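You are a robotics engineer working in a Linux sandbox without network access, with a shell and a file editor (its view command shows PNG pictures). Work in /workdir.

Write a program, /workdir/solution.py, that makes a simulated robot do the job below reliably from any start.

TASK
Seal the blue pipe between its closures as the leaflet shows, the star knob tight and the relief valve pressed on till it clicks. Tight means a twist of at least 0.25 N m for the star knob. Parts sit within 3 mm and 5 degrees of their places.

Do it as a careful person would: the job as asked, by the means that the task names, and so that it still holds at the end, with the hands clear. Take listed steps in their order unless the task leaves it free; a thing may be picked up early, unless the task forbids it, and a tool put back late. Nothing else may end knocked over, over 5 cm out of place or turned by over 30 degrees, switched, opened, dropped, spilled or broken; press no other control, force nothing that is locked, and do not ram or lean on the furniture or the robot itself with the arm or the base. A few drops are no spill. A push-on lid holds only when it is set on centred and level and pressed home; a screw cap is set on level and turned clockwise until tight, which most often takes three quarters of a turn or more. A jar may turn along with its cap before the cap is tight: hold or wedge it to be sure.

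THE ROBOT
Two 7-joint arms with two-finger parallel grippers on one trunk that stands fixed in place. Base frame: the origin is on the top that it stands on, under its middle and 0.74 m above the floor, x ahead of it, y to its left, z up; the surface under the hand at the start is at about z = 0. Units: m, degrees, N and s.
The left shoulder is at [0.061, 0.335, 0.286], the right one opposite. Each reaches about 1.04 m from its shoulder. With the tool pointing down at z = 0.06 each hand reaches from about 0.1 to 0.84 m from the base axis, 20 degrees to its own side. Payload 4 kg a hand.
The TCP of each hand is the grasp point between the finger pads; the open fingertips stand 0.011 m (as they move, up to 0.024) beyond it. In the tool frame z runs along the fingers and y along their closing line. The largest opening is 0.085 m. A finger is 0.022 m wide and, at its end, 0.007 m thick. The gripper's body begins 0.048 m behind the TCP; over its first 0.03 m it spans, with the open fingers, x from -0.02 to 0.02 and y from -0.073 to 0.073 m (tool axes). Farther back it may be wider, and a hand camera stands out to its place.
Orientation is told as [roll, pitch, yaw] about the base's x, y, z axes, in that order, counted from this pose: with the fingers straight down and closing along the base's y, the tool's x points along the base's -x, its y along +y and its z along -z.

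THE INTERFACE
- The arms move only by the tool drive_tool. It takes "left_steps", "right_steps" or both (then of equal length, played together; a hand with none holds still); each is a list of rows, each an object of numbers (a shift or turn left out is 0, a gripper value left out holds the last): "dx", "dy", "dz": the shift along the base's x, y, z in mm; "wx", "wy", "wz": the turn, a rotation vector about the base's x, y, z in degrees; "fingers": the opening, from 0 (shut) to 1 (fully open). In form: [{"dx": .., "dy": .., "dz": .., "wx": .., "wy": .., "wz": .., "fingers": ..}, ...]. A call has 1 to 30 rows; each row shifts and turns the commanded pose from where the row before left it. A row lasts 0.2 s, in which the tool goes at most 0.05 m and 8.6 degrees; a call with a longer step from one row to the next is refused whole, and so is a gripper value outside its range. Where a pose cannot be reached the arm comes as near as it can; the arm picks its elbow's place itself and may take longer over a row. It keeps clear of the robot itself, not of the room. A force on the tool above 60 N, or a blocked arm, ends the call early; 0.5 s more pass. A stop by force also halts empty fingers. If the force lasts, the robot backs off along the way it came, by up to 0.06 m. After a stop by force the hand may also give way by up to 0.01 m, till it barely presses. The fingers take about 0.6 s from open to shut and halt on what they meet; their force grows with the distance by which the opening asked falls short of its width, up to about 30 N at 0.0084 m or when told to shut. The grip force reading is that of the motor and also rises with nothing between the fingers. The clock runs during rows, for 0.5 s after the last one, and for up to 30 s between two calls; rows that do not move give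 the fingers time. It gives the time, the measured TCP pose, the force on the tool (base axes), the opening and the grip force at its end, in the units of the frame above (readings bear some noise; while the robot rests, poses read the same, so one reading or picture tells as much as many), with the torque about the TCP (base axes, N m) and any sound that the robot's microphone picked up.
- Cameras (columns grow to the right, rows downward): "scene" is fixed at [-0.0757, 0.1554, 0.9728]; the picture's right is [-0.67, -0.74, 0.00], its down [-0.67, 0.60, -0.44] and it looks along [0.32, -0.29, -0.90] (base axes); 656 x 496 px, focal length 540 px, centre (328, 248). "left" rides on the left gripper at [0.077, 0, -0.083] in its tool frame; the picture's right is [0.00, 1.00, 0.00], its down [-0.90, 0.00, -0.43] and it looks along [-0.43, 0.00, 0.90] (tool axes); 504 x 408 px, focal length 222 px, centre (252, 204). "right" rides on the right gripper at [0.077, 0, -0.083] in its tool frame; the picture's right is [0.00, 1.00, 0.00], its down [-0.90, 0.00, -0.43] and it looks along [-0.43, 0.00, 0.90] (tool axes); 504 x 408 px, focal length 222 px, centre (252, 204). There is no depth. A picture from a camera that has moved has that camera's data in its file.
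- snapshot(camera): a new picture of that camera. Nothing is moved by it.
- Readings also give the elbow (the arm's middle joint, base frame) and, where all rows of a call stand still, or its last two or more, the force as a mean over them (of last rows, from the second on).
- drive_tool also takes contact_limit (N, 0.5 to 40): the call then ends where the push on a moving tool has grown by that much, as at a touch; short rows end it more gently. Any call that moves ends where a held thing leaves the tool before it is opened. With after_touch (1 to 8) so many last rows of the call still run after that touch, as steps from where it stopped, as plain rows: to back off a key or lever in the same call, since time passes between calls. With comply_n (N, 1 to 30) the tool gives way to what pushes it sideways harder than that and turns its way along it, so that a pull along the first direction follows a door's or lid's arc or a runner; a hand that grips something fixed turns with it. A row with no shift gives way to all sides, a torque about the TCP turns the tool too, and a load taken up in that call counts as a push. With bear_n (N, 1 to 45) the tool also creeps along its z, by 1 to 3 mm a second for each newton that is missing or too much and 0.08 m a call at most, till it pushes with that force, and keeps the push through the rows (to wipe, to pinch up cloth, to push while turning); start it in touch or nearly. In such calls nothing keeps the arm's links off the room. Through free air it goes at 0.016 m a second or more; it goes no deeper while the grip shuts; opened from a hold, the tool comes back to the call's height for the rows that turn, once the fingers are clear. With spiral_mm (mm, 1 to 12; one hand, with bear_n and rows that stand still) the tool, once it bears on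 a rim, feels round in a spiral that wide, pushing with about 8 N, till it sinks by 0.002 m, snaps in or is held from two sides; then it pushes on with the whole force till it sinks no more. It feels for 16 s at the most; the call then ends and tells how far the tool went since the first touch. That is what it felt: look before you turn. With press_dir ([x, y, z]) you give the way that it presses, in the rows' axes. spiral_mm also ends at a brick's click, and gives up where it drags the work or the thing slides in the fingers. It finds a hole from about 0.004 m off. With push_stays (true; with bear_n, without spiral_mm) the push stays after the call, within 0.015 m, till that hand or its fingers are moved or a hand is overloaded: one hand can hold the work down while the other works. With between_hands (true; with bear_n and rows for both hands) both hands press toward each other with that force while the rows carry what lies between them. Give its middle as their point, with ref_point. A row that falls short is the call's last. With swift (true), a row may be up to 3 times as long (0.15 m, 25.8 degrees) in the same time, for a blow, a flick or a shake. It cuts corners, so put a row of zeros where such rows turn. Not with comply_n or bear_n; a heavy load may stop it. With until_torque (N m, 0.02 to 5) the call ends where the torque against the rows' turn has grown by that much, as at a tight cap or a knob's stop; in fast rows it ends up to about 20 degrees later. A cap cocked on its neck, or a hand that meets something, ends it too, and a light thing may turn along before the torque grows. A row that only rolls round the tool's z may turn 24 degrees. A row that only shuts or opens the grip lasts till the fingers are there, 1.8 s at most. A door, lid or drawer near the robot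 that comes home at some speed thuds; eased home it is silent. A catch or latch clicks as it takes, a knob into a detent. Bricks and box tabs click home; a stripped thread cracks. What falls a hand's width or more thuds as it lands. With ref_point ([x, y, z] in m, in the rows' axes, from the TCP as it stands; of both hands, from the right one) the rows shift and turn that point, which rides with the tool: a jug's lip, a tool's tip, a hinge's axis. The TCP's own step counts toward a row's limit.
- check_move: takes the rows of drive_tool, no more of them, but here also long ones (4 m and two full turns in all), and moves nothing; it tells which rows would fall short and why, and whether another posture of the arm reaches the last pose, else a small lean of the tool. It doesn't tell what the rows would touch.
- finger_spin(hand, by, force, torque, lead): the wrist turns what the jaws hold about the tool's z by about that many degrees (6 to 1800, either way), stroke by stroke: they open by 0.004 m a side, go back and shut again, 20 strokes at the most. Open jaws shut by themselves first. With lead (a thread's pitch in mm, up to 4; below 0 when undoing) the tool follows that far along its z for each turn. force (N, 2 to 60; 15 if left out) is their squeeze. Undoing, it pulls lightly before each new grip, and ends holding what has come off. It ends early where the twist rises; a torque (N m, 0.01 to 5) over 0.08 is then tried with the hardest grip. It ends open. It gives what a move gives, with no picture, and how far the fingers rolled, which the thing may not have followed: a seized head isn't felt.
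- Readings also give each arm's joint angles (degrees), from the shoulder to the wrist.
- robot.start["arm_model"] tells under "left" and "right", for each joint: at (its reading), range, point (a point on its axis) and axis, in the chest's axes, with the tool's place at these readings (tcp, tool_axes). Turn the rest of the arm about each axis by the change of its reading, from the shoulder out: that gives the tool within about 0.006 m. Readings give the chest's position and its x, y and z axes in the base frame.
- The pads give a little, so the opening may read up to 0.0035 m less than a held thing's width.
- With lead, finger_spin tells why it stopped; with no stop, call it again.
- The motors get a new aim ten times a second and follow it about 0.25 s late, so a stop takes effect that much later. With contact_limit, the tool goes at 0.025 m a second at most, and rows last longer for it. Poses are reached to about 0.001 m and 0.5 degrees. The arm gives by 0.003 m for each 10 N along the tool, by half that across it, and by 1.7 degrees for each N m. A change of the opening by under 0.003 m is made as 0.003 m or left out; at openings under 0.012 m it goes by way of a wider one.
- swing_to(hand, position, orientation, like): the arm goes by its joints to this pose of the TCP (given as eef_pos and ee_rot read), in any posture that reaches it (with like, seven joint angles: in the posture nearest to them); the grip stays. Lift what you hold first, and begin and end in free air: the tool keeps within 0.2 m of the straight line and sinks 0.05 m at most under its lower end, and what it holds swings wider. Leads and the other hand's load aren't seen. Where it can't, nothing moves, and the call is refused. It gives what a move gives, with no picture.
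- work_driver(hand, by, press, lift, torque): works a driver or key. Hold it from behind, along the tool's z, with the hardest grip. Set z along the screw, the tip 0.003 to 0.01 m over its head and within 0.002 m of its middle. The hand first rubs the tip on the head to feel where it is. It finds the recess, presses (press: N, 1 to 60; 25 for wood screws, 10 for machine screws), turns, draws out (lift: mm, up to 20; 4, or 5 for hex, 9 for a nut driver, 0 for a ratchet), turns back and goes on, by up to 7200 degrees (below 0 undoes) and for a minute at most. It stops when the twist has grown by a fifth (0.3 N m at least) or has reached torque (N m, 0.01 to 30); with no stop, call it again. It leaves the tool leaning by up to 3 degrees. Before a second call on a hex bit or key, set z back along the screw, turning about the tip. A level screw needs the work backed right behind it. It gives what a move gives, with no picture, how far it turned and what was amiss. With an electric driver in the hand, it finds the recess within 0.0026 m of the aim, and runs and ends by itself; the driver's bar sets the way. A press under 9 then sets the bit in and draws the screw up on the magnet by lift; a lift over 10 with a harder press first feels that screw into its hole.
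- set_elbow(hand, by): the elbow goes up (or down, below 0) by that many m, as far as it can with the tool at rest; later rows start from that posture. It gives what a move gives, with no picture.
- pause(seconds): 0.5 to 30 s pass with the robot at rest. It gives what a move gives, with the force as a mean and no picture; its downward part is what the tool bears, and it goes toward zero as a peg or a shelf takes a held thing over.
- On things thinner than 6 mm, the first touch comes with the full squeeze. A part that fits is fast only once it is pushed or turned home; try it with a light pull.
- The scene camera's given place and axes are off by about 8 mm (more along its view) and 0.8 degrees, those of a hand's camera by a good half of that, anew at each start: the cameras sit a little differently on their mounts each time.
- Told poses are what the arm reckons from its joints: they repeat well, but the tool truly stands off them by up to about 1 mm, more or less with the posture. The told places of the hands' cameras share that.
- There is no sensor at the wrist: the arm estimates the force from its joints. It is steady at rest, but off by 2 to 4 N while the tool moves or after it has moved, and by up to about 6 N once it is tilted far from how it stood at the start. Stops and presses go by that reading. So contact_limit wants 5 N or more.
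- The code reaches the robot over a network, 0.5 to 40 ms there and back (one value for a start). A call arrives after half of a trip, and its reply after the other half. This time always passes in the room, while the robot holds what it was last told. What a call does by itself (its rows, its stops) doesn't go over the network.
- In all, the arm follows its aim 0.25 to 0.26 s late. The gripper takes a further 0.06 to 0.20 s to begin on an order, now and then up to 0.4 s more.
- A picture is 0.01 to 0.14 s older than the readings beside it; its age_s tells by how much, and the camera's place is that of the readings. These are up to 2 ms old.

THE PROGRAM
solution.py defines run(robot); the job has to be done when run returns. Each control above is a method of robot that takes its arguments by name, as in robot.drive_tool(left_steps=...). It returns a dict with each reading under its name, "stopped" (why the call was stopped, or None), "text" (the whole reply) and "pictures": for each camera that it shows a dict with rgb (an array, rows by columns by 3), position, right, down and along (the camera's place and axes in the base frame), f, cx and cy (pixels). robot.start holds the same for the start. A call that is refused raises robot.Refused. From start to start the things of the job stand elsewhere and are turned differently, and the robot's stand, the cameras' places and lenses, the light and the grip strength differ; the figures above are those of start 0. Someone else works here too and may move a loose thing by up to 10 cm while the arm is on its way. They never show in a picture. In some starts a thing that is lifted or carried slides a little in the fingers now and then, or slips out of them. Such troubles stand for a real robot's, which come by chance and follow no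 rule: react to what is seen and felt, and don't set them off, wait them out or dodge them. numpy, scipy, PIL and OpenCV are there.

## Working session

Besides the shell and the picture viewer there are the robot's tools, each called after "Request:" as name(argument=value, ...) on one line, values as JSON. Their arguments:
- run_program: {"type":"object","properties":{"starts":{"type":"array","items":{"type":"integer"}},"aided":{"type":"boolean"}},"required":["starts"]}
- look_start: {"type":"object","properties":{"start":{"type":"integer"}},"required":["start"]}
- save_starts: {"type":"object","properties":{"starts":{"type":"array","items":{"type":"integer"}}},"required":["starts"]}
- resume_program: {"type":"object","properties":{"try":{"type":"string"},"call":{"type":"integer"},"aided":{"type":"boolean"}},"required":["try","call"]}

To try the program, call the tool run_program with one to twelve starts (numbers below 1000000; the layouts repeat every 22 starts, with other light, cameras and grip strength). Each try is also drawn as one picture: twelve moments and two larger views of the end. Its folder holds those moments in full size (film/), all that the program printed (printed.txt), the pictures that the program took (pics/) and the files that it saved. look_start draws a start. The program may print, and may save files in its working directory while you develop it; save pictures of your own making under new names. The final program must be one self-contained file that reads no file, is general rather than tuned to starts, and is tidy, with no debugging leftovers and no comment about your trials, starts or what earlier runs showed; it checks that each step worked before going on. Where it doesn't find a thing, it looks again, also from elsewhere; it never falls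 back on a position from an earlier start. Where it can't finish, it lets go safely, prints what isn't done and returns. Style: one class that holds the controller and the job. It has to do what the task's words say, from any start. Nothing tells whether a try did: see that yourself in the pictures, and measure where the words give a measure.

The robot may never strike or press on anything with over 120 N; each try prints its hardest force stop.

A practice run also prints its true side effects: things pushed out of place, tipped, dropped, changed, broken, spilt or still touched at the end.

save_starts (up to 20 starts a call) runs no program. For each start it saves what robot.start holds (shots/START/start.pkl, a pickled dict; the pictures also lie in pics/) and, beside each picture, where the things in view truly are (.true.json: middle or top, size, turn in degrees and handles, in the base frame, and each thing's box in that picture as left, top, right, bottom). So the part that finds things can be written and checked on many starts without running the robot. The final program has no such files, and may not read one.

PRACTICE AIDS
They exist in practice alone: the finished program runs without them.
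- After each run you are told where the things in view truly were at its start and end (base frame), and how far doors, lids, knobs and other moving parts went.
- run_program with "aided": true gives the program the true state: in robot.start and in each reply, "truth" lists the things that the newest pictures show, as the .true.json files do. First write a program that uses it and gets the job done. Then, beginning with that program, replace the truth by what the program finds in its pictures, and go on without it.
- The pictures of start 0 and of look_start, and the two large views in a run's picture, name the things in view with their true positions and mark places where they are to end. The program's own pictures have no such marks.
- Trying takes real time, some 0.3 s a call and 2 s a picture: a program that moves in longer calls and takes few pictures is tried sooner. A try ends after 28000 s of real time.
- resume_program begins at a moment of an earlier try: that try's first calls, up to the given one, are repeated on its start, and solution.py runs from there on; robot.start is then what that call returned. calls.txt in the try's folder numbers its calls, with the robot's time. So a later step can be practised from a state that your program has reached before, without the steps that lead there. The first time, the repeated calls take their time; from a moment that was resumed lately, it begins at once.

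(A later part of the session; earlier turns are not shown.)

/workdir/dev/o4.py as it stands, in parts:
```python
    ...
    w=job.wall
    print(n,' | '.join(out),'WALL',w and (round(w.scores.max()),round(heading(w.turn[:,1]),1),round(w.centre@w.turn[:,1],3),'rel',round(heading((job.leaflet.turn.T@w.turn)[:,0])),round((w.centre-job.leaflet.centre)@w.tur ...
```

Request:
run_program(starts=[73,56,1,3,9,13], aided=true)

```text
start 73: the program ran to its end; ended at 160 s after 79 calls; force stops 0; side effects: none; picture: runs/039_start73/film.png
truly, at the start (base frame, m): bottom closure middle [0.157, -0.199, 0.094], turned -91.0 degrees; pipe seal middle [0.042, -0.111, 0.008], turned -60.0 degrees; filler core middle [0.191, 0.059, 0.065], turned -129.0 degrees; test pipe middle [0.174, -0.045, 0.06], turned 45.0 degrees; pipe seal middle [0.008, -0.227, 0.008], turned -100.0 degrees; star knob middle [0.269, -0.273, 0.012], turned -147.0 degrees; relief valve middle [0.198, -0.394, 0.011], turned -70.0 degrees; leaflet middle [0.464, -0.266, 0.133], turned -102.0 degrees; reagent bottle middle [0.54, -0.59, 0.078], turned -105.0 degrees; core peg middle [0.191, 0.059, 0.016], turned -129.0 degrees; retain box middle [0.54, -0.77, 0.038], turned -93.0 degrees
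truly, at the end (base frame, m): bottom closure middle [0.157, -0.199, 0.094], turned -91.0 degrees; pipe seal middle [0.082, -0.043, 0.008], turned -57.0 degrees; filler core middle [0.191, 0.059, 0.065], turned -129.0 degrees; test pipe middle [0.174, -0.045, 0.06], turned 45.0 degrees; pipe seal middle [0.008, -0.227, 0.008], turned -100.0 degrees; top closure middle [0.059, -0.438, 0.01], turned -87.0 degrees; star knob middle [0.269, -0.273, 0.012], turned -147.0 degrees; relief valve middle [0.198, -0.394, 0.011], turned -70.0 degrees; core peg middle [0.191, 0.059, 0.016], turned -129.0 degrees
] | seal[ 82. -43.] p0 q0.86 l0.15 u5.0 | valve[ 197. -394.] p90 q0.82 l0.15 u2.0 | peg[192.  59.] p0 q0.74 l0.15 u1.6 | core[192.  59.] p0 q0.60 l0.15 u1.4
   LOOK 31 scene 0.8s noplate [(0.0, 0.0)]
         seal[   7. -228.] p180 q0.90 l0.15 u1.9 | knob[ 269. -273.] p0 q0.90 l0.15 u2.7 | closure[  59. -439.] p0 q0.89 l0.15 u2.5 | pipe[174. -46.] p0 q0.85 l0.15 u2.1 | seal[ 82. -43.] p0 q0.86 l0.15 u5.0 | valve[ 197. -394.] p90 q0.82 l0.15 u2.0 | peg[192.  59.] p0 q0.74 l0.15 u1.6 | core[192.  59.] p0 q0.60 l0.15 u1.4
    152.9 r swing_to dev3 -> [ 165.8 -143.   437.7] [-2.5, -1.0, 128.9] F [-0.8, 2.7, 0.3] w 85.3 0.0 
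    156.1 l swing_to dev1 -> [ -15.7 -167.1  314.6] [0.0, 0.0, 84.7] F [0.9, -0.8, -1.1] w 58.3 0.1 
   LOOK 32 left 0.6s plate q0.70 s0.99 u2.1 [ 156.9 -199.6] yaw-90.5 e[-0.1 -0.6 -0.5]
         *knob[ 268. -274.] p0 q0.93 l0.15 u2.6 e[-0.6 -0.6 -0.5] | *seal[   8. -227.] p180 q0.89 l0.10 u1.7 e[-0.1 -0.3 -0. ] | closure[  59. -439.] p0 q0.89 l0.15 u2.5 | *pipe[174. -46.] p0 q0.88 l0.15 u2.5 e[-0.2 -0.6 -0. ] | *seal[ 82. -43.] p0 q0.86 l0.15 u2.3 e[-0.3 -0.2 -0. ] | valve[ 197. -394.] p90 q0.82 l0.15 u2.0 | peg[192.  59.] p0 q0.74 l0.15 u1.6 | core[192.  59.] p0 q0.60 l0.15 u1.4
   LOOK 33 scene 1.1s noplate [(0.0, 0.0)]
         knob[ 268. -274.] p0 q0.93 l0.15 u2.6 | seal[   8. -227.] p180 q0.89 l0.10 u1.7 | closure[  59. -439.] p0 q0.89 l0.15 u2.5 | pipe[174. -46.] p0 q0.88 l0.15 u2.5 | seal[ 82. -43.] p0 q0.86 l0.15 u2.3 | valve[ 197. -394.] p90 q0.82 l0.15 u2.0 | peg[192.  59.] p0 q0.74 l0.15 u1.6 | core[192.  59.] p0 q0.60 l0.15 u1.4
  PLAN lower seal [ 81.7 -43.2   8. ] none None
Setback: no hand can take the lower seal
   LOOK 34 scene 1.0s noplate [(0.0, 0.0)]
         knob[ 268. -274.] p0 q0.93 l0.15 u2.6 | seal[   8. -227.] p180 q0.89 l0.10 u1.7 | closure[  59. -439.] p0 q0.89 l0.15 u2.5 | pipe[174. -46.] p0 q0.88 l0.15 u2.5 | seal[ 82. -43.] p0 q0.86 l0.15 u2.3 | valve[ 197. -394.] p90 q0.82 l0.15 u2.0 | peg[192.  59.] p0 q0.74 l0.15 u1.6 | core[192.  59.] p0 q0.60 l0.15 u1.4
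   LOOK 35 scene 0.9s noplate [(0.0, 0.0)]
         knob[ 268. -274.] p0 q0.93 l0.15 u2.6 | closure[  59. -439.] p0 q0.89 l0.15 u2.5 | pipe[174. -46.] p0 q0.88 l0.15 u2.5 | seal[   8. -227.] p180 q0.89 l0.10 u5.0 | seal[ 82. -43.] p0 q0.86 l0.15 u5.0 | valve[ 197. -394.] p90 q0.82 l0.15 u2.0 | peg[192.  59.] p0 q0.74 l0.15 u1.6 | core[192.  59.] p0 q0.60 l0.15 u1.4
Not done: lower seal, filler core, pipe, upper seal, top closure, star knob, relief valve

start 56: the program ran to its end; ended at 1000 s after 557 calls; force stops 0; side effects: none; picture: runs/039_start56/film.png
truly, at the start (base frame, m): bottom closure middle [0.189, 0.069, 0.094], turned 90.0 degrees; pipe seal middle [0.014, 0.101, 0.008], turned -106.0 degrees; filler core middle [0.233, 0.279, 0.065], turned -76.0 degrees; test pipe middle [-0.037, 0.206, 0.06], turned -48.0 degrees; pipe seal middle [0.185, -0.053, 0.008], turned -97.0 degrees; top closure middle [0.042, -0.233, 0.01], turned -78.0 degrees; star knob middle [0.175, -0.165, 0.012], turned 61.0 degrees; relief valve middle [0.318, -0.186, 0.02], turned -118.0 degrees; leaflet middle [0.428, 0.105, 0.133], turned -79.0 degrees; reagent bottle middle [0.54, -0.39, 0.078], turned -105.0 degrees; core peg middle [0.233, 0.279, 0.016], turned -76.0 degrees
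truly, at the end (base frame, m): bottom closure middle [0.189, 0.069, 0.094], turned 90.0 degrees; pipe seal middle [0.19, 0.047, 0.028], turned -126.0 degrees; test pipe middle [0.19, 0.047, 0.088], turned -19.0 degrees; top closure middle [0.189, 0.047, 0.162], turned 108.0 degrees; star knob middle [0.189, 0.047, 0.191], turned 57.0 degrees; relief valve middle [0.318, -0.186, 0.02], turned -118.0 degrees; leaflet middle [0.428, 0.105, 0.133], turned -79.0 degrees; core peg middle [0.233, 0.278, 0.016], turned -76.0 degrees; retain box middle [0.54, -0.57, 0.038], turned -93.0 degrees; reagent bottle middle [0.54, -0.39, 0.078], turned -105.0 degrees
wz': 0.19}  -> [ 169.2 -114.4   33.8] [0.1, 0.0, 0.8] F [1.0, 1.4, 1.1] w 46.2 0.0 
      joints [ 74.5  41.5  -2.4 103.6   2.9  35.  100.5]
    986.2 l drive 1x{'fingers': 0.0}  -> [ 169.2 -114.5   33.8] [0.1, 0.0, 0.8] F [0.6, 1.3, 1.1] w 36.7 35.9 
    989.3 l drive 13x{'dz': 18.79}  -> [ 168.9 -114.1  278.1] [-0.1, 0.0, 0.9] F [-0.2, 0.1, 1.6] w 36.7 35.4 
   LOOK 164 left 0.1s plate q0.83 s0.83 u2.6 [188.2  69.4] yaw90.3 e[-0.8  0.4 -0.5] | HELD q[0.83, 0.82, 0.83, 0.54, 0.85, 0.47, 0.82] s0.74 d[0.  0.1 0. ] r[0. 0. 0.] e[ 0.2 -0.1 -0.2] T1 now e[ 0.2 -0.1 -0.2] T1
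    993.3 l swing_to dev2 -> [188.8  49.  269. ] [0.1, 0.1, 74.8] F [1.8, -0.5, 0.3] w 36.7 36.1 
   LOOK 165 left 0.2s plate q0.79 s0.69 u2.4 [188.3  68.6] yaw90.4 e[-0.7 -0.4 -0.5] | HELD q[0.86, 0.86, 0.86, 0.79, 0.85, 0.59, 0.84] s0.74 d[0.1 0.1 0. ] r[-0.  0.  0.] e[-0.5  0.3 -0.3] T1 now e[-0.4  0.3 -0.3] T1
      joints [ 67.1   2.9   2.2 111.   -0.2  66.   40.4]
    995.6 l drive 8x{'dx': 0.04, 'dy': -0.07, 'dz': -4.52, 'wx': 0.01, 'wy': -0.02} {'contact_limit': 8} -> [189.1  47.4 232.9] [0.1, 0.1, 74.8] F [0.3, 0.3, 1.2] w 36.7 36.1 
      foot 199.1 (rest 179.0)
   LOOK 166 left 0.2s plate q0.81 s0.57 u2.7 [188.4  68.7] yaw90.5 e[-0.6 -0.3 -0.5] | HELD q[0.84, 0.84, 0.87, 0.45, 0.83, 0.44, 0.82] s0.74 d[0.1 0.1 0. ] r[0. 0. 0.] e[-0.2 -0.3 -0.4] T1 now e[-0.1 -0.3 -0.4] T1
    996.5 l drive 1x{'dx': -0.01, 'dy': 1.0, 'wx': 0.07, 'wy': -0.12}  -> [188.9  49.1 232.4] [-0.4, -0.1, 75.3] F [0.5, 0.6, -0.1] w 36.7 35.7 
    997.2 l drive 1x{'dx': 0.19, 'dy': -0.7, 'dz': 0.5, 'wx': 0.01, 'wy': 0.41, 'wz': -0.5}  -> [189.1  48.1 233.5] [0.1, 0.1, 74.8] F [1.2, 1.3, 1.2] w 36.7 35.5 
      joints [ 66.7   5.5   1.8 115.5  -0.3  59.   40.5]
    999.0 l drive 7x{'dy': 0.04, 'dz': -4.67, 'wx': 0.01, 'wy': -0.02} {'contact_limit': 6} -> [189.3  47.7 213.3] [0.2, 0.0, 74.8] F [-1.1, -0.8, 2.9] w 36.7 35.4 ["stopped in row 6 (left hand): the force on the tool changed by as much as was asked; the commanded pose now lies on the row's line, as far along as the tool got"]
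      foot 179.5 (rest 179.0)
    999.9 l drive 1x{'fingers': 0.56}  -> [189.3  47.8 213.1] [0.2, 0.0, 74.8] F [-1.1, -0.6, 2.1] w 47.9 0.0 
   LOOK 167 left 0.1s plate q0.74 s0.65 u2.3 [188.7  69.2] yaw90.5 e[-0.3  0.2 -0.5]
         *peg[231. 277.] p0 q0.93 l0.15 u1.9 | valve[ 316. -186.] p0 q0.90 l0.15 u2.2
      SEAT star knob foot 178.9 (rest 179.0, home 172.0) q0.86 s1.00 [ 0.2 -0.4] tilt 0  e[ 0.1  0.3 -0.6]
TEST COMPLETE

start 1: the program ran to its end; ended at 722 s after 424 calls; force stops 0; side effects: none; picture: runs/039_start1/film.png
truly, at the start (base frame, m): bottom closure middle [0.179, 0.08, 0.094], turned 104.0 degrees; pipe seal middle [0.166, 0.234, 0.008], turned -52.0 degrees; filler core middle [0.267, 0.328, 0.065], turned -75.0 degrees; test pipe middle [0.185, 0.314, 0.06], turned -52.0 degrees; pipe seal middle [0.204, -0.081, 0.008], turned -112.0 degrees; top closure middle [0.126, -0.164, 0.01], turned -18.0 degrees; star knob middle [0.332, -0.086, 0.012], turned -75.0 degrees; leaflet middle [0.51, 0.09, 0.133], turned -99.0 degrees; reagent bottle middle [0.59, -0.34, 0.078], turned -105.0 degrees; core peg middle [0.267, 0.328, 0.016], turned -75.0 degrees
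truly, at the end (base frame, m): bottom closure middle [0.179, 0.08, 0.094], turned 104.0 degrees; pipe seal middle [0.185, 0.058, 0.028], turned -101.0 degrees; test pipe middle [0.184, 0.059, 0.088], turned -38.0 degrees; top closure middle [0.184, 0.058, 0.162], turned 154.0 degrees; star knob middle [0.185, 0.058, 0.191], turned -57.0 degrees; relief valve middle [0.246, -0.163, 0.011], turned 29.0 degrees; leaflet middle [0.51, 0.09, 0.133], turned -99.0 degrees; core peg middle [0.267, 0.328, 0.016], turned -75.0 degrees
.36, 'wz': 0.05}  -> [306.8  90.   33.7] [0.1, 0.1, -99.5] F [2.4, -1.5, 0.4] w 54.4 0.0 
    704.5 r drive 1x{'dx': -0.28, 'dy': -0.4, 'dz': -0.99, 'wx': -0.08, 'wy': 0.12, 'wz': 0.05}  -> [306.2  89.1  32.6] [0.1, 0.0, -99.5] F [2.6, -0.6, 1.2] w 54.4 0.1 
      joints [58.1 44.  -2.1 97.9  2.5 38.1 18.9]
    705.4 r drive 1x{'fingers': 0.0}  -> [306.2  89.2  32.5] [0.1, 0.0, -98.9] F [2.7, -0.6, 0.0] w 36.7 35.7 
    708.5 r drive 13x{'dz': 18.83}  -> [306.1  89.2 277.3] [0.1, 0.1, -98.9] F [1.9, 0.9, -0.8] w 36.3 35.3 
   LOOK 116 right 0.2s plate q0.86 s0.89 u2.1 [178.9  78.7] yaw104.1 e[-0.1 -1.3 -0.5] | HELD q[0.85, 0.88, 0.86, 0.2, 0.9, 0.86, 0.89] s0.81 d[-0.3 -0.1 -0.2] r[ 0. -0.  0.] e[ 0.   0.3 -0.5] now e[ 0.2  0.7 -0.7]
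    712.5 r swing_to dev1 -> [242.2  78.7 273.6] [0.1, 0.3, -154.2] F [4.0, 0.8, 0.0] w 36.3 35.1 
    716.3 r swing_to dev1 -> [184.2  57.4 267.4] [0.1, 0.0, 150.2] F [2.2, -2.0, -0.2] w 36.3 35.9 
   LOOK 117 right 0.2s plate q0.80 s0.84 u1.9 [179.3  79. ] yaw104.1 e[ 0.3 -1.  -0.5] | HELD q[0.83, 0.87, 0.87, 0.18, 0.88, 0.84, 0.88] s0.80 d[-0.4 -0.1 -0.3] r[-0.1 -0.  -0. ] e[ 0.3 -0.6 -0.3] now e[ 0.6 -0.9 -0.6]
      joints [  73.    15.7    1.2   95.6   -0.4   68.8 -101.4]
    718.6 r drive 8x{'dx': 0.02, 'dy': 0.06, 'dz': -4.49, 'wx': 0.01, 'wy': -0.01} {'contact_limit': 8} -> [183.9  57.9 231.3] [-0.3, 0.0, 149.8] F [1.5, -0.8, 1.1] w 36.3 35.7 
      foot 198.8 (rest 179.0)
   LOOK 118 right 0.2s plate q0.84 s0.68 u2.2 [179.2  79.2] yaw104.2 e[ 0.2 -0.8 -0.5] | HELD q[0.8, 0.82, 0.8, 0.21, 0.85, 0.8, 0.84] s0.81 d[-0.3 -0.1 -0.2] r[ 0.1 -0.   0. ] e[ 0.1 -1.   0.5] T1 now e[ 0.3 -1.2  0.3] T1
      joints [  73.    17.6    1.1  100.1   -0.3   62.  -102. ]
    720.6 r drive 7x{'dx': 0.04, 'dy': 0.03, 'dz': -4.54, 'wx': -0.04, 'wy': 0.02} {'contact_limit': 6} -> [184.6  57.9 212. ] [0.2, 0.1, 149.8] F [2.4, -1.1, 4.4] w 36.3 35.9 ["stopped in row 6 (right hand): the force on the tool changed by as much as was asked; the commanded pose now lies on the row's line, as far along as the tool got"]
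      foot 179.5 (rest 179.0)
    721.7 r drive 1x{'fingers': 0.56}  -> [183.9  58.3 211.6] [0.2, 0.1, 149.8] F [3.0, -1.4, 3.7] w 48.3 0.0 
   LOOK 119 right 0.1s plate q0.73 s0.77 u1.8 [179.2  79.2] yaw104.2 e[ 0.2 -0.8 -0.5]
         valve[ 247. -162.] p90 q0.88 l0.15 u1.5 | *peg[265. 326.] p0 q0.84 l0.15 u2.7
      SEAT star knob foot 179.1 (rest 179.0, home 172.0) q0.86 s1.00 [ 0.1 -0.2] tilt 0  e[-0.3 -0.2 -0.4]
TEST COMPLETE

start 3: the program ran to its end; ended at 712 s after 408 calls; force stops 0; side effects: none; picture: runs/039_start3/film.png
truly, at the start (base frame, m): bottom closure middle [0.27, -0.331, 0.094], turned 102.0 degrees; pipe seal middle [0.142, -0.236, 0.008], turned -107.0 degrees; filler core middle [0.175, -0.117, 0.065], turned -59.0 degrees; test pipe middle [0.059, -0.143, 0.06], turned -29.0 degrees; pipe seal middle [0.36, -0.502, 0.008], turned -64.0 degrees; top closure middle [0.417, -0.557, 0.01], turned -21.0 degrees; star knob middle [0.425, -0.392, 0.012], turned -25.0 degrees; relief valve middle [0.439, -0.47, 0.011], turned 23.0 degrees; leaflet middle [0.431, -0.103, 0.133], turned -35.0 degrees
truly, at the end (base frame, m): bottom closure middle [0.27, -0.331, 0.094], turned 102.0 degrees; pipe seal middle [0.275, -0.352, 0.148], turned -105.0 degrees; test pipe middle [0.275, -0.351, 0.088], turned 35.0 degrees; pipe seal middle [0.275, -0.352, 0.028], turned -167.0 degrees; top closure middle [0.275, -0.353, 0.162], turned -124.0 degrees; star knob middle [0.275, -0.353, 0.191], turned -24.0 degrees; relief valve middle [0.439, -0.47, 0.011], turned 23.0 degrees; leaflet middle [0.431, -0.103, 0.133], turned -35.0 degrees; core peg middle [0.175, -0.117, 0.016], turned -59.0 degrees
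 [ 393.9 -319.9   30.3] [0.0, 40.5, -58.5] F [-0.7, 0.0, -1.0] w 46.4 0.1 
      joints [-21.5  51.5  -1.8 102.3 -25.6  62.2 160.9]
    698.4 r drive 1x{'fingers': 0.0}  -> [ 394.  -320.    30.3] [0.0, 40.5, -58.5] F [-0.5, -0.2, -0.8] w 36.4 36.6 
    701.5 r drive 13x{'dz': 18.5}  -> [ 393.8 -320.   271.7] [0.0, 40.4, -58.4] F [-1.8, -0.1, -3.9] w 36.4 36.6 
   LOOK 115 right 0.2s plate q0.69 s0.59 u3.2 [ 269.9 -331.3] yaw101.8 e[-0.1 -0.3 -0.5] | HELD q[0.75, 0.79, 0.78, 0.76, 0.78, 0.59, 0.81] s0.78 d[ 0.4 -0.1  0.3] r[1.6 0.  0. ] e[-0.1 -0.3  1. ] T41 now e[ 0.2 -0.6  0.9] T41
    704.8 r swing_to dev5 -> [ 290.4 -347.9  271.6] [-3.8, 3.9, -85.1] F [0.5, 0.5, -3.0] w 36.4 36.6 
    705.9 r swing_to dev2 -> [ 274.8 -353.3  268. ] [0.0, -0.2, -90.2] F [1.5, -0.1, -0.9] w 36.4 37.1 
   LOOK 116 right 0.2s plate q0.85 s0.79 u2.0 [ 270.1 -332.1] yaw101.6 e[ 0.1 -1.1 -0.5] | HELD q[0.6, 0.68, 0.71, 0.28, 0.72, 0.58, 0.65] s0.78 d[-0.5 -0.1  1.5] r[-0.1 -0.1 -0. ] e[-0.3 -1.1 -0.9] T2 now e[-0.2 -0.5  0.6] T2
    706.8 r drive 1x{'dx': -0.32, 'dy': -1.16, 'wx': 0.2}  -> [ 274.4 -355.1  268. ] [-0.2, 0.3, -90.1] F [1.9, 0.3, 0.0] w 36.4 36.7 
      joints [ -8.6  -9.9  -0.9 122.9  -0.5  67.2  97.8]
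    708.9 r drive 8x{'dx': 0.01, 'dy': 0.08, 'dz': -4.51, 'wx': -0.04, 'wy': -0.02} {'contact_limit': 8} -> [ 275.1 -354.5  232. ] [0.3, 0.0, -90.1] F [-2.0, -1.1, 0.4] w 36.4 37.1 
      foot 199.1 (rest 179.0)
   LOOK 117 right 0.2s plate q0.83 s0.72 u2.0 [ 270.3 -332.1] yaw101.6 e[ 0.3 -1.1 -0.5] | HELD q[0.83, 0.86, 0.86, 0.85, 0.87, 0.89, 0.86] s0.76 d[0.3 0.1 0.3] r[-0.2  0.1  0. ] e[ 0.3 -0.3  0.3] T3 now e[ 0.2 -0.7  0.6] T3
      joints [ -8.3  -7.5  -1.3 128.4  -0.2  58.8  97. ]
    710.8 r drive 7x{'dx': -0.05, 'dz': -4.59, 'wy': 0.04} {'contact_limit': 6} -> [ 274.8 -353.8  213.3] [0.3, -0.1, -90.1] F [-0.3, -0.8, 0.6] w 36.0 36.7 ["stopped in row 6 (right hand): the force on the tool changed by as much as was asked; the commanded pose now lies on the row's line, as far along as the tool got"]
      foot 180.4 (rest 179.0)
    711.7 r drive 1x{'fingers': 0.56}  -> [ 274.7 -353.7  213.2] [0.3, -0.1, -90.1] F [-0.2, -0.8, 0.0] w 48.0 0.0 
   LOOK 118 right 0.1s plate q0.79 s0.82 u1.7 [ 270.5 -332. ] yaw101.7 e[ 0.5 -1.  -0.5]
         peg[ 175. -118.] p0 q0.91 l0.15 u2.7 | *valve[ 439. -470.] p89 q0.86 l0.15 u1.6 e[-0.3 -0.3  0.2] T90
      SEAT star knob foot 178.4 (rest 179.0, home 172.0) q0.77 s1.00 [-0.2  0.2] tilt 1  e[-0.2 -0.4 -1.1]
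TEST COMPLETE

start 9: the program ran to its end; ended at 655 s after 367 calls; force stops 0; side effects: none; picture: runs/039_start9/film.png
truly, at the start (base frame, m): bottom closure middle [0.201, -0.037, 0.094], turned -73.0 degrees; pipe seal middle [0.146, 0.215, 0.008], turned -68.0 degrees; filler core middle [0.275, 0.179, 0.065], turned -82.0 degrees; test pipe middle [0.168, 0.318, 0.06], turned -110.0 degrees; pipe seal middle [0.085, -0.16, 0.008], turned -77.0 degrees; top closure middle [0.165, -0.265, 0.01], turned -115.0 degrees; star knob middle [0.183, -0.167, 0.012], turned -65.0 degrees; relief valve middle [0.328, -0.145, 0.011], turned 148.0 degrees; leaflet middle [0.491, 0.04, 0.133], turned -96.0 degrees; reagent bottle middle [0.59, -0.44, 0.078], turned -105.0 degrees; core peg middle [0.275, 0.179, 0.016], turned -82.0 degrees
truly, at the end (base frame, m): bottom closure middle [0.201, -0.038, 0.094], turned -73.0 degrees; pipe seal middle [0.194, -0.016, 0.028], turned 82.0 degrees; test pipe middle [0.194, -0.016, 0.088], turned -80.0 degrees; top closure middle [0.194, -0.016, 0.162], turned 1.0 degrees; star knob middle [0.194, -0.016, 0.191], turned 126.0 degrees; relief valve middle [0.328, -0.145, 0.011], turned 148.0 degrees; core peg middle [0.275, 0.179, 0.016], turned -82.0 degrees; reagent bottle middle [0.59, -0.44, 0.078], turned -105.0 degrees; leaflet middle [0.491, 0.04, 0.133], turned -96.0 degrees; retain box middle [0.59, -0.62, 0.038], turned -93.0 degrees
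 -0.1, 167.2] F [0.0, -0.6, -0.7] w 37.1 30.5 
   LOOK 102 left 0.2s plate q0.80 s0.84 u2.0 [200.7 -37.3] yaw-73.4 e[-0.3  0.7 -0.5] | HELD q[0.66, 0.69, 0.67, 0.13, 0.71, 0.61, 0.71] s0.80 d[-0.1 -0.1 -0.1] r[-0.1 -0.  -0. ] e[-0.6 -0.1  0. ] T1 now e[-0.4 -0.3 -0.1] T1
    646.5 l swing_to dev0 -> [194.4 -15.9 268.3] [-0.1, 0.1, -179.8] F [0.0, -0.9, 0.6] w 37.1 30.7 
   LOOK 103 left 0.2s plate q0.85 s0.83 u1.9 [201.4 -37.7] yaw-73.1 e[ 0.4  0.3 -0.5] | HELD q[0.6, 0.62, 0.62, 0.16, 0.65, 0.38, 0.56] s0.79 d[-0.2  0.  -0.1] r[-0.1 -0.  -0. ] e[ 0.3  0.1 -0.1] T1 now e[ 0.4  0.1 -0.2] T1
    647.4 l drive 1x{'dx': 0.62, 'dy': -0.79, 'wx': -0.1, 'wy': 0.1}  -> [194.9 -17.1 267.8] [-0.2, 0.0, -179.9] F [-1.1, -0.3, -0.7] w 37.1 30.7 
      joints [ 68.7  11.4   0.  101.3   0.1  67.5 -68.8]
    649.6 l drive 8x{'dx': 0.01, 'dy': 0.05, 'dz': -4.47, 'wx': -0.02} {'contact_limit': 8} -> [194.9 -15.8 231.2] [0.4, -0.1, -179.9] F [0.1, 0.3, -0.2] w 37.1 30.2 
      foot 198.2 (rest 179.0)
   LOOK 104 left 0.2s plate q0.84 s0.76 u1.9 [201.4 -37.7] yaw-73.2 e[ 0.4  0.3 -0.5] | HELD q[0.58, 0.6, 0.6, 0.16, 0.6, 0.43, 0.51] s0.79 d[-0.1 -0.  -0.1] r[-0.1  0.   0. ] e[-0.3  0.1 -0.2] T1 now e[-0.2  0.  -0.3] T1
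    650.5 l drive 1x{'dx': 0.11, 'dy': -0.86, 'wx': 0.4, 'wy': -0.1}  -> [195.3 -17.1 232.4] [-0.2, 0.0, -179.9] F [0.0, 0.4, 0.4] w 37.1 31.0 
    651.2 l drive 1x{'dx': -0.29, 'dy': 0.44, 'dz': -1.2, 'wx': -0.2}  -> [194.7 -16.3 230.5] [-0.3, 0.0, -179.9] F [-0.1, 0.0, 0.8] w 37.1 31.3 
    652.0 l drive 1x{'dx': 0.31, 'dy': -0.36, 'dz': 0.7, 'wx': -0.3}  -> [195.3 -16.8 231.6] [0.4, 0.0, -179.9] F [-0.6, 0.5, 0.0] w 37.1 30.6 
      joints [ 68.1  13.2  -0.3 106.2  -0.2  60.2 -68.3]
    653.8 l drive 7x{'dx': -0.04, 'dy': 0.02, 'dz': -4.51, 'wx': 0.06} {'contact_limit': 6} -> [194.5 -16.6 212.3] [0.2, -0.1, -179.9] F [-0.5, 0.3, 2.2] w 36.7 31.2 ["stopped in row 6 (left hand): the force on the tool changed by as much as was asked; the commanded pose now lies on the row's line, as far along as the tool got"]
      foot 179.3 (rest 179.0)
    654.7 l drive 1x{'fingers': 0.56}  -> [195.  -17.3 212.3] [0.2, -0.1, -179.9] F [0.4, -1.2, 1.1] w 47.9 0.0 
   LOOK 105 left 0.1s plate q0.77 s0.85 u1.6 [200.9 -37.7] yaw-73.1 e[-0.1  0.3 -0.5]
         *peg[275. 179.] p0 q0.92 l0.15 u1.9 | *valve[ 329. -145.] p89 q0.88 l0.15 u1.6 e[ 0.8 -0.2  0.2] T90
      SEAT star knob foot 180.2 (rest 179.0, home 172.0) q0.70 s1.00 [0.1 0. ] tilt 0  e[ 0.6 -0.6  0.7]
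TEST COMPLETE

start 13: the program ran to its end; ended at 687 s after 355 calls; force stops 0; side effects: none; picture: runs/039_start13/film.png
truly, at the start (base frame, m): bottom closure middle [0.222, 0.289, 0.094], turned -115.0 degrees; pipe seal middle [0.197, 0.451, 0.008], turned -101.0 degrees; filler core middle [0.253, 0.541, 0.065], turned -103.0 degrees; test pipe middle [0.059, 0.543, 0.06], turned -96.0 degrees; pipe seal middle [0.143, 0.155, 0.008], turned -104.0 degrees; top closure middle [0.101, 0.026, 0.01], turned -78.0 degrees; star knob middle [0.229, 0.161, 0.012], turned -97.0 degrees; relief valve middle [0.353, 0.087, 0.011], turned -16.0 degrees; leaflet middle [0.477, 0.379, 0.133], turned -72.0 degrees; reagent bottle middle [0.59, -0.14, 0.078], turned -105.0 degrees; core peg middle [0.253, 0.541, 0.016], turned -103.0 degrees
truly, at the end (base frame, m): bottom closure middle [0.222, 0.289, 0.094], turned -115.0 degrees; pipe seal middle [0.231, 0.308, 0.148], turned -163.0 degrees; test pipe middle [0.231, 0.308, 0.088], turned 174.0 degrees; pipe seal middle [0.231, 0.309, 0.028], turned 2.0 degrees; top closure middle [0.144, 0.285, 0.02], turned -180.0 degrees; relief valve middle [0.353, 0.087, 0.011], turned -16.0 degrees; core peg middle [0.253, 0.541, 0.016], turned -103.0 degrees; leaflet middle [0.477, 0.379, 0.133], turned -72.0 degrees
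 149.7] F [-0.5, 0.3, -3.7] w 84.8 0.1 
    664.0 r swing_to dev7 -> [ 273.7 -173.2  564.1] [-7.2, 14.4, 163.3] F [1.3, 0.4, -0.4] w 84.8 0.1 
    665.6 r swing_to dev5 -> [  60.2 -129.5  720. ] [-39.7, 8.6, -163.9] F [0.4, 1.3, -1.6] w 84.8 0.2 
    667.2 r swing_to dev2 -> [ -87.8 -364.1  842. ] [-66.5, 12.7, -122.1] F [2.4, 3.2, -1.3] w 84.8 0.1 
    669.3 r swing_to dev5 -> [-267.1 -420.8  638.5] [-26.6, -12.8, -63.5] F [-0.3, 0.2, 1.8] w 84.8 0.0 
    671.3 r swing_to dev3 -> [-201.9 -599.8  502.5] [-26.2, -63.0, -11.6] F [-1.0, 0.0, -1.9] w 84.8 0.1 
    673.3 r swing_to dev3 -> [-344.1 -408.5  389.8] [7.7, -32.2, -81.1] F [0.7, -0.7, 0.0] w 84.8 0.0 
    675.3 r swing_to dev3 -> [-337.  -101.8  371.2] [0.2, 0.0, -123.6] F [1.4, -1.0, -0.3] w 84.8 0.1 
    676.1 l drive 1x{'fingers': 1.0}  -> [275.2 328.3 437.3] [0.4, 2.4, -168.1] F [1.3, 1.0, -1.2] w 85.3 0.0 
    679.0 l swing_to dev4 -> [216.7 274.6 351.1] [-1.1, -19.2, 154.6] F [0.9, 1.0, 0.6] w 85.3 0.0 
    681.9 l swing_to dev20 -> [138.5 279.1 309.5] [-0.1, -40.2, 117.0] F [1.3, 1.6, -2.1] w 85.3 0.0 
   LOOK 96 left 0.2s noplate [(0.8, 0.19)]
         *peg[252. 541.] p0 q0.92 l0.15 u1.9 | knob[229. 161.] p0 q0.92 l0.15 u2.1 | valve[352.  88.] p89 q0.90 l0.15 u2.7 | closure[144. 285.] p29 q0.70 l0.01 u1.9
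    682.9 l drive 1x{'fingers': 1.0}  -> [138.6 279.  309.6] [-0.1, -40.2, 117.0] F [1.3, 1.6, -2.1] w 85.3 0.0 
    684.5 l drive 5x{'dx': -0.06, 'dy': 0.01, 'dz': -26.94, 'wx': -0.04, 'wz': -0.01}  -> [137.9 279.  174.7] [-0.1, -40.0, 117.0] F [0.6, 2.4, -0.2] w 85.3 0.0 
   LOOK 97 left 0.3s plate q0.73 s0.26 u4.6 [222.6 289.6] yaw-114.6 e[ 0.6  0.6 -0.5]
         *peg[252. 541.] p0 q0.92 l0.15 u1.9 | knob[229. 161.] p0 q0.92 l0.15 u2.1 | valve[352.  88.] p89 q0.90 l0.15 u2.7 | *closure[143. 286.] p24 q0.66 l0.15 u1.2 e[-0.6  0.9 -0.2] T24
Setback: the top closure is not where it was
    686.3 l drive 4x{'dz': 18.71}  -> [138.  279.2 250.3] [0.1, -39.8, 116.8] F [0.3, 2.6, -2.1] w 85.3 0.2 
   LOOK 98 scene 0.3s noplate [(0.0, 0.0)]
         peg[252. 541.] p0 q0.92 l0.15 u1.9 | knob[229. 161.] p0 q0.92 l0.15 u2.1 | *valve[352.  88.] p89 q0.90 l0.15 u2.7 e[-1.2  0.7  0.2] T90 | closure[143. 286.] p24 q0.66 l0.15 u1.2
   LOOK 99 scene 0.4s noplate [(0.0, 0.0)]
         peg[252. 541.] p0 q0.92 l0.15 u1.9 | knob[229. 161.] p0 q0.92 l0.15 u2.1 | *valve[352.  88.] p89 q0.90 l0.15 u2.7 e[-1.2  0.7  0.2] T90 | closure[143. 286.] p24 q0.66 l0.15 u5.0
Not done: top closure, star knob, relief valve
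```

```bash
cd /workdir; for n in 73 56 1 3 9 13; do echo == $n; grep -h "Setback\|SEAT\|STEP\|TRUTH" runs/039_start$n/printed.txt | sed 's/array//g; s/np.float64//g' | cut -c1-200; done
```

```text
== 73
STEP lower seal 27.6
Setback: the seal is not where it was
STEP lower seal 51.8
Setback: no hand can take the lower seal
STEP lower seal 79.6
Setback: no hand can take the lower seal
STEP lower seal 91.4
Setback: no hand can take the lower seal
STEP lower seal 103.8
Setback: no hand can take the lower seal
STEP lower seal 121.0
Setback: no hand can take the lower seal
STEP lower seal 126.7
Setback: no hand can take the lower seal
STEP lower seal 136.8
Setback: no hand can take the lower seal
== 56
STEP lower seal 8.8
  TRUTH leaning [('pipe seal', [0.162, 0.159, 0.02], 48), ('pipe seal', [0.185, -0.053, 0.008], 180)]
  TRUTH seen [(([185., -54.,   8.]), 180, (0.93)), (([163., 158.,  21.]), 51, (0.71))]
      SEAT lower seal foot 19.9 (rest 20.0, home 20.0) q0.81 s0.53 [-1.8  1.2] tilt 0  e[-1.6  0.5 -0.1]
STEP filler core 151.6
Setback: no hand can take the filler core
STEP filler core 154.5
      SEAT filler core foot 21.5 (rest 20.0, home 20.0) q0.68 s1.00 [-0.2 -0.6] tilt 1  e[-0.5 -0.1  1.5]
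STEP pipe 216.6
Setback: the pipe slipped out of the hand
STEP pipe 248.4
      SEAT pipe foot 27.2 (rest 28.0, home 28.0) q0.72 s1.00 [ 0.4 -0.3] tilt 1  e[-0.1 -0.5 -0.8]
STEP upper seal 595.6
  TRUTH leaning [('pipe seal', [0.245, 0.015, 0.017], 116)]
  TRUTH seen [(([245.,  15.,  17.]), 31, (0.67))]
Setback: no hand can take the upper seal
STEP upper seal 641.9
      SEAT upper seal foot 139.1 (rest 140.0, home 140.0) q0.82 s0.52 [0.3 0.4] tilt 0  e[-2.2  0.5 -0.9]
STEP top closure 695.7
Setback: the top closure slipped out of the hand
STEP top closure 723.1
      SEAT top closure foot 151.8 (rest 152.0, home 152.0) q0.49 s1.00 [-0.2  0.5] tilt 0  e[ 0.2  0.5 -0.2]
STEP star knob 781.9
  TRUTH leaning [('star knob', [0.249, 0.105, 0.021], 123)]
  TRUTH seen [(([251., 106.,  21.]), 122, (0.98))]
Setback: something is in the way of the right hand
STEP star knob 874.1
Setback: no hand can take the star knob
STEP star knob 887.1
      SEAT star knob foot 178.9 (rest 179.0, home 172.0) q0.86 s1.00 [ 0.2 -0.4] tilt 0  e[ 0.1  0.3 -0.6]
== 1
STEP lower seal 8.8
  TRUTH leaning [('pipe seal', [0.124, 0.074, 0.017], 118), ('pipe seal', [0.204, -0.081, 0.008], 180)]
  TRUTH seen [(([204., -81.,   8.]), 180, (0.93)), (([124.,  73.,  18.]), 118, (0.78))]
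Setback: the seal is not where it was
STEP lower seal 129.9
Setback: the seal is not where it was
STEP lower seal 137.8
Setback: the seal is not where it was
STEP lower seal 158.5
Setback: the seal slipped out of the hand
      SEAT lower seal foot 26.0 (rest 20.0, home 20.0) q0.80 s0.51 [ 5.7 -1.6] tilt 3  e[ 0.7 -0.6  3. ] T8
      SEAT lower seal foot 26.0 (rest 20.0, home 20.0) q0.80 s0.51 [ 5.9 -1.5] tilt 3  e[ 0.7 -0.4  3. ] T8
      SEAT lower seal foot 22.5 (rest 20.0, home 20.0) q0.72 s0.93 [ 4.3 -1.4] tilt 9  e[-0.8 -0.1 -0.5] T8
      SEAT lower seal foot 19.8 (rest 20.0, home 20.0) q0.85 s0.53 [-0. -1.] tilt 0  e[-2.1 -0.8 -0.2]
STEP filler core 259.3
      SEAT filler core foot 20.3 (rest 20.0, home 20.0) q0.74 s1.00 [-0.1  0.6] tilt 0  e[-0.8  0.2  0.3]
STEP pipe 303.4
      SEAT pipe foot 27.2 (rest 28.0, home 28.0) q0.78 s1.00 [-0.1 -0. ] tilt 0  e[-0.6 -0.8 -0.8]
STEP upper seal 345.9
  TRUTH leaning [('pipe seal', [0.185, 0.058, 0.028], 0), ('pipe seal', [0.22, 0.142, 0.018], 111)]
  TRUTH seen [(([219., 141.,  19.]), 111, (0.74))]
      SEAT upper seal foot 139.1 (rest 140.0, home 140.0) q0.63 s0.54 [ 0.1 -0.1] tilt 0  e[-0.7  0.4 -0.9]
STEP top closure 437.2
  TRUTH leaning [('top closure', [0.111, 0.135, 0.023], 36)]
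  TRUTH seen [(([110., 134.,  23.]), 36, (0.79))]
      SEAT top closure foot 152.2 (rest 152.0, home 152.0) q0.72 s1.00 [-0.4  0.1] tilt 0  e[-0.  -0.1  0.2]
STEP star knob 528.5
  TRUTH leaning [('star knob', [0.23, 0.121, 0.021], 130)]
  TRUTH seen [(([229., 121.,  21.]), 120, (0.61))]
Setback: something is in the way of the left hand
STEP star knob 615.9
      SEAT star knob foot 179.1 (rest 179.0, home 172.0) q0.86 s1.00 [ 0.1 -0.2] tilt 0  e[-0.3 -0.2 -0.4]
== 3
STEP lower seal 6.4
  TRUTH leaning [('pipe seal', [0.205, -0.285, 0.021], 52), ('pipe seal', [0.36, -0.502, 0.008], 180)]
  TRUTH seen [(([ 361., -502.,    8.]), 180, (0.9)), (([ 205., -284.,   21.]), 55, (0.79))]
Setback: stopped (left hand): the held thing left the tool; the commanded pose is now the measured one
STEP lower seal 164.3
Setback: the left hand cannot put the seal down there
STEP lower seal 184.4
      SEAT lower seal foot 19.1 (rest 20.0, home 20.0) q0.75 s0.51 [-0.4  0.2] tilt 1  e[-1.5  0.2 -0.9]
STEP filler core 247.4
      SEAT filler core foot 20.9 (rest 20.0, home 20.0) q0.66 s1.00 [-0.4 -0.2] tilt 1  e[-1.4  0.1  0.9]
STEP pipe 288.3
      SEAT pipe foot 26.7 (rest 28.0, home 28.0) q0.68 s1.00 [-0.4  0.9] tilt 1  e[-0.7 -0.8 -1.3]
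STEP upper seal 344.2
Setback: the seal slipped out of the hand
STEP upper seal 390.0
Setback: something is in the way of the right hand
STEP upper seal 426.1
      SEAT upper seal foot 138.8 (rest 140.0, home 140.0) q0.65 s0.56 [0.3 0.6] tilt 0  e[-0.3  0.6 -1.2]
STEP top closure 451.3
  TRUTH leaning [('top closure', [0.327, -0.327, 0.024], 39)]
  TRUTH seen [(([ 327., -326.,   10.]), 0, (0.76))]
Setback: no hand can take the top closure
STEP top closure 500.4
      SEAT top closure foot 151.1 (rest 152.0, home 152.0) q0.76 s1.00 [ 0.1 -0.3] tilt 0  e[ 0.2  0.2 -0.9]
STEP star knob 556.2
  TRUTH leaning [('star knob', [0.282, -0.425, 0.014], 42)]
  TRUTH seen [(([ 285., -424.,   14.]), 53, (0.86))]
Setback: the star knob is not where it was
STEP star knob 620.0
Setback: the star knob is not where it was
STEP star knob 667.6
      SEAT star knob foot 178.4 (rest 179.0, home 172.0) q0.77 s1.00 [-0.2  0.2] tilt 1  e[-0.2 -0.4 -1.1]
== 9
STEP lower seal 14.1
  TRUTH leaning [('pipe seal', [0.161, -0.101, 0.02], 47), ('pipe seal', [0.085, -0.16, 0.008], 180)]
  TRUTH seen [(([  85., -161.,    8.]), 180, (0.85)), (([ 163., -102.,   20.]), 90, (0.71))]
Setback: the seal is not where it was
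STEP lower seal 88.3
      SEAT lower seal foot 19.8 (rest 20.0, home 20.0) q0.81 s0.53 [0.2 1. ] tilt 0  e[ 0.6  0.1 -0.2]
STEP filler core 176.7
      SEAT filler core foot 19.6 (rest 20.0, home 20.0) q0.56 s1.00 [-0.5 -0. ] tilt 0  e[-0.7 -0.9 -0.4]
STEP pipe 231.5
      SEAT pipe foot 27.4 (rest 28.0, home 28.0) q0.78 s1.00 [-0.2  0.5] tilt 0  e[-0.9 -0.8 -0.6]
STEP upper seal 277.9
Setback: the seal slipped out of the hand
STEP upper seal 347.6
      SEAT upper seal foot 139.4 (rest 140.0, home 140.0) q0.63 s0.53 [-0.1 -0. ] tilt 0  e[-0.3  0.2 -0.6]
STEP top closure 407.8
  TRUTH leaning [('top closure', [0.272, -0.087, 0.023], 34)]
  TRUTH seen [(([266., -89.,  10.]), 0, (0.9))]
Setback: the top closure is not where it was
STEP top closure 457.1
      SEAT top closure foot 152.1 (rest 152.0, home 152.0) q0.71 s1.00 [0.2 0.4] tilt 0  e[ 0.5 -0.   0.1]
STEP star knob 505.6
  TRUTH leaning [('star knob', [0.137, 0.083, 0.012], 180)]
  TRUTH seen [(([136.,  83.,  11.]), 180, (1.13))]
      SEAT star knob foot 180.2 (rest 179.0, home 172.0) q0.70 s1.00 [0.1 0. ] tilt 0  e[ 0.6 -0.6  0.7]
== 13
STEP lower seal 14.5
  TRUTH leaning [('pipe seal', [0.266, 0.368, 0.02], 52), ('pipe seal', [0.143, 0.155, 0.008], 180)]
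  TRUTH seen [(([144., 156.,   8.]), 180, (0.92)), (([260., 361.,   8.]), 180, (0.69))]
      SEAT lower seal foot 19.8 (rest 20.0, home 20.0) q0.80 s0.53 [-0.1 -0.2] tilt 1  e[-0.1  0.5 -0.2]
STEP filler core 196.1
Setback: no hand can take the filler core
STEP filler core 199.6
      SEAT filler core foot 20.2 (rest 20.0, home 20.0) q0.75 s1.00 [-0.5 -0.2] tilt 1  e[-1.1  0.7  0.2]
STEP pipe 265.7
      SEAT pipe foot 27.3 (rest 28.0, home 28.0) q0.70 s1.00 [ 0.8 -0.6] tilt 3  e[ 0.8  0.2 -0.7]
STEP upper seal 318.2
  TRUTH leaning [('pipe seal', [0.266, 0.368, 0.02], 51), ('pipe seal', [0.231, 0.309, 0.028], 0)]
  TRUTH seen [(([266., 368.,  21.]), 51, (0.78))]
      SEAT upper seal foot 139.1 (rest 140.0, home 140.0) q0.68 s0.55 [-0.4 -0.2] tilt 0  e[ 0.1  0.  -0.9]
STEP top closure 413.0
  TRUTH leaning [('top closure', [0.156, 0.28, 0.024], 37)]
  TRUTH seen [(([155., 281.,  23.]), 36, (0.51))]
Setback: no hand can take the top closure
STEP top closure 509.2
Setback: no hand can take the top closure
STEP top closure 523.5
Setback: it found no way there; nothing moved
STEP top closure 567.5
Setback: the top closure is not where it was
STEP top closure 612.7
Setback: no hand can take the top closure
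STEP top closure 621.0
Setback: no hand can take the top closure
STEP top closure 630.6
Setback: no hand can take the top closure
STEP top closure 637.8
Setback: the top closure is not where it was
```

```bash
cd /workdir; grep -B8 -A3 -m1 "no hand can take the filler" runs/039_start56/printed.txt | cut -c1-620; echo; grep -B8 -A3 -m1 "no hand can take the filler" runs/039_start13/printed.txt | cut -c1-620
```

```text
    147.1 r drive 2x{} {'bear_n': 10, 'spiral_mm': 3, 'press_dir': [0, 0, -1]} -> [199.1  42.   55.2] [1.4, -45.0, 150.1] F [5.8, -8.5, 8.9] w 30.3 21.5 ['the right tool went since the first touch: [0.0, 0.0006, -0.0007]']
    148.5 r drive 1x{'fingers': 0.51}  -> [199.1  41.8  55.2] [1.5, -45.0, 150.1] F [1.1, -0.7, 0.0] w 43.5 0.1 
   LOOK 21 right 0.3s plate q0.67 s0.73 u5.6 [186.1  70.1] yaw89.4 e[-2.9  1.1 -0.5]
         *seal[185. -54.] p180 q0.93 l0.15 u2.1 e[ 0.1 -1.3 -0. ] | closure[  41. -235.] p0 q0.92 l0.15 u1.8 | knob[ 175. -167.] p0 q0.91 l0.15 u1.7 | *pipe[-35. 206.] p0 q0.90 l0.15 u2.1 e[ 1.6  0.  -0. ] | *core[234. 276.] p0 q0.87 l0.15 u3.4 e[ 1.  -2.6 -0. ] | valve[ 316. -187.] p0 q0.79 l0.15 u1.6 | peg[233. 278.] p0 q0.78 l0.15 u1.8 | pipe[-302.  361.] p0 q0.56 l0.15 u528.2
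      SEAT lower seal foot 19.9 (rest 20.0, home 20.0) q0.81 s0.53 [-1.8  1.2] tilt 0  e[-1.6  0.5 -0.1]
    151.6 r drive 11x{'dz': 18.39}  -> [194.7  45.3 254.4] [1.0, -45.4, 151.3] F [0.8, -0.4, -1.8] w 43.5 0.0 
STEP filler core 151.6
  PLAN filler core [234.  276.4  65. ] none None
Setback: no hand can take the filler core
    154.5 r drive 1x{'fingers': 0.68}  -> [194.6  45.3 254.3] [1.1, -45.5, 151.3] F [0.6, -0.4, -2.1] w 58.5 0.0 
   LOOK 22 scene 1.7s noplate [(0.7, 0.06)]
         seal[185. -54.] p180 q0.93 l0.15 u2.1 | closure[  41. -235.] p0 q0.92 l0.15 u1.8 | knob[ 175. -167.] p0 q0.91 l0.15 u1.7 | pipe[-35. 206.] p0 q0.90 l0.15 u2.1 | *core[234. 276.] p0 q0.87 l0.15 u3.4 e[ 1.  -2.6 -0. ] | *valve[ 316. -187.] p0 q0.79 l0.15 u1.6 e[-1.9 -0.7  0. ] | *peg[233. 278.] p0 q0.78 l0.15 u1.8 | pipe[-302.  361.] p0 q0.56 l0.15 u528.2

    191.8 r drive 2x{} {'bear_n': 10, 'spiral_mm': 3, 'press_dir': [0, 0, -1]} -> [233.3 302.   53. ] [-0.3, -38.6, 107.6] F [5.8, -5.0, 8.2] w 30.4 15.5 ['the right tool went since the first touch: [-0.0001, 0.0003, -0.0002]']
    193.1 r drive 1x{'fingers': 0.51}  -> [233.2 301.7  52.8] [-0.2, -38.6, 107.7] F [0.4, 1.5, -0.5] w 43.9 0.0 
   LOOK 29 right 0.2s plate q0.45 s0.72 u2.4 [222.  289.5] yaw-114.6 e[ 0.   0.5 -0.5]
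         pipe[ 58. 544.] p0 q0.94 l0.15 u2.2 | valve[352.  88.] p89 q0.88 l0.15 u1.7 | knob[229. 161.] p0 q0.86 l0.15 u1.6 | closure[101.  26.] p0 q0.83 l0.15 u1.7 | core[251. 540.] p0 q0.83 l0.15 u2.4 | peg[252. 540.] p0 q0.78 l0.15 u2.1 | seal[264. 350.] p55 q0.52 l0.15 u1.6 | pipe[ 15. 604.] p0 q0.58 l0.15 u244.3
      SEAT lower seal foot 19.8 (rest 20.0, home 20.0) q0.80 s0.53 [-0.1 -0.2] tilt 1  e[-0.1  0.5 -0.2]
    196.1 r drive 11x{'dz': 18.64}  -> [225.3 302.5 253.3] [0.6, -38.6, 106.6] F [0.7, 1.6, -2.5] w 43.9 0.1 
STEP filler core 196.1
  PLAN filler core [251.1 540.2  65. ] none None
Setback: no hand can take the filler core
    198.5 l drive 1x{'fingers': 0.68}  -> [352.1 328.6 598.1] [-4.9, 26.9, 169.1] F [1.9, 0.0, 0.6] w 58.5 0.0 
    199.6 r drive 1x{'fingers': 0.68}  -> [225.3 302.6 253.1] [0.6, -38.6, 106.6] F [0.7, 1.6, -2.5] w 58.0 0.0 
   LOOK 30 scene 0.9s plate q0.70 s0.98 u36.6 [215.1 287.2] yaw-114.9 e[-6.9 -1.8 -0.5]
```

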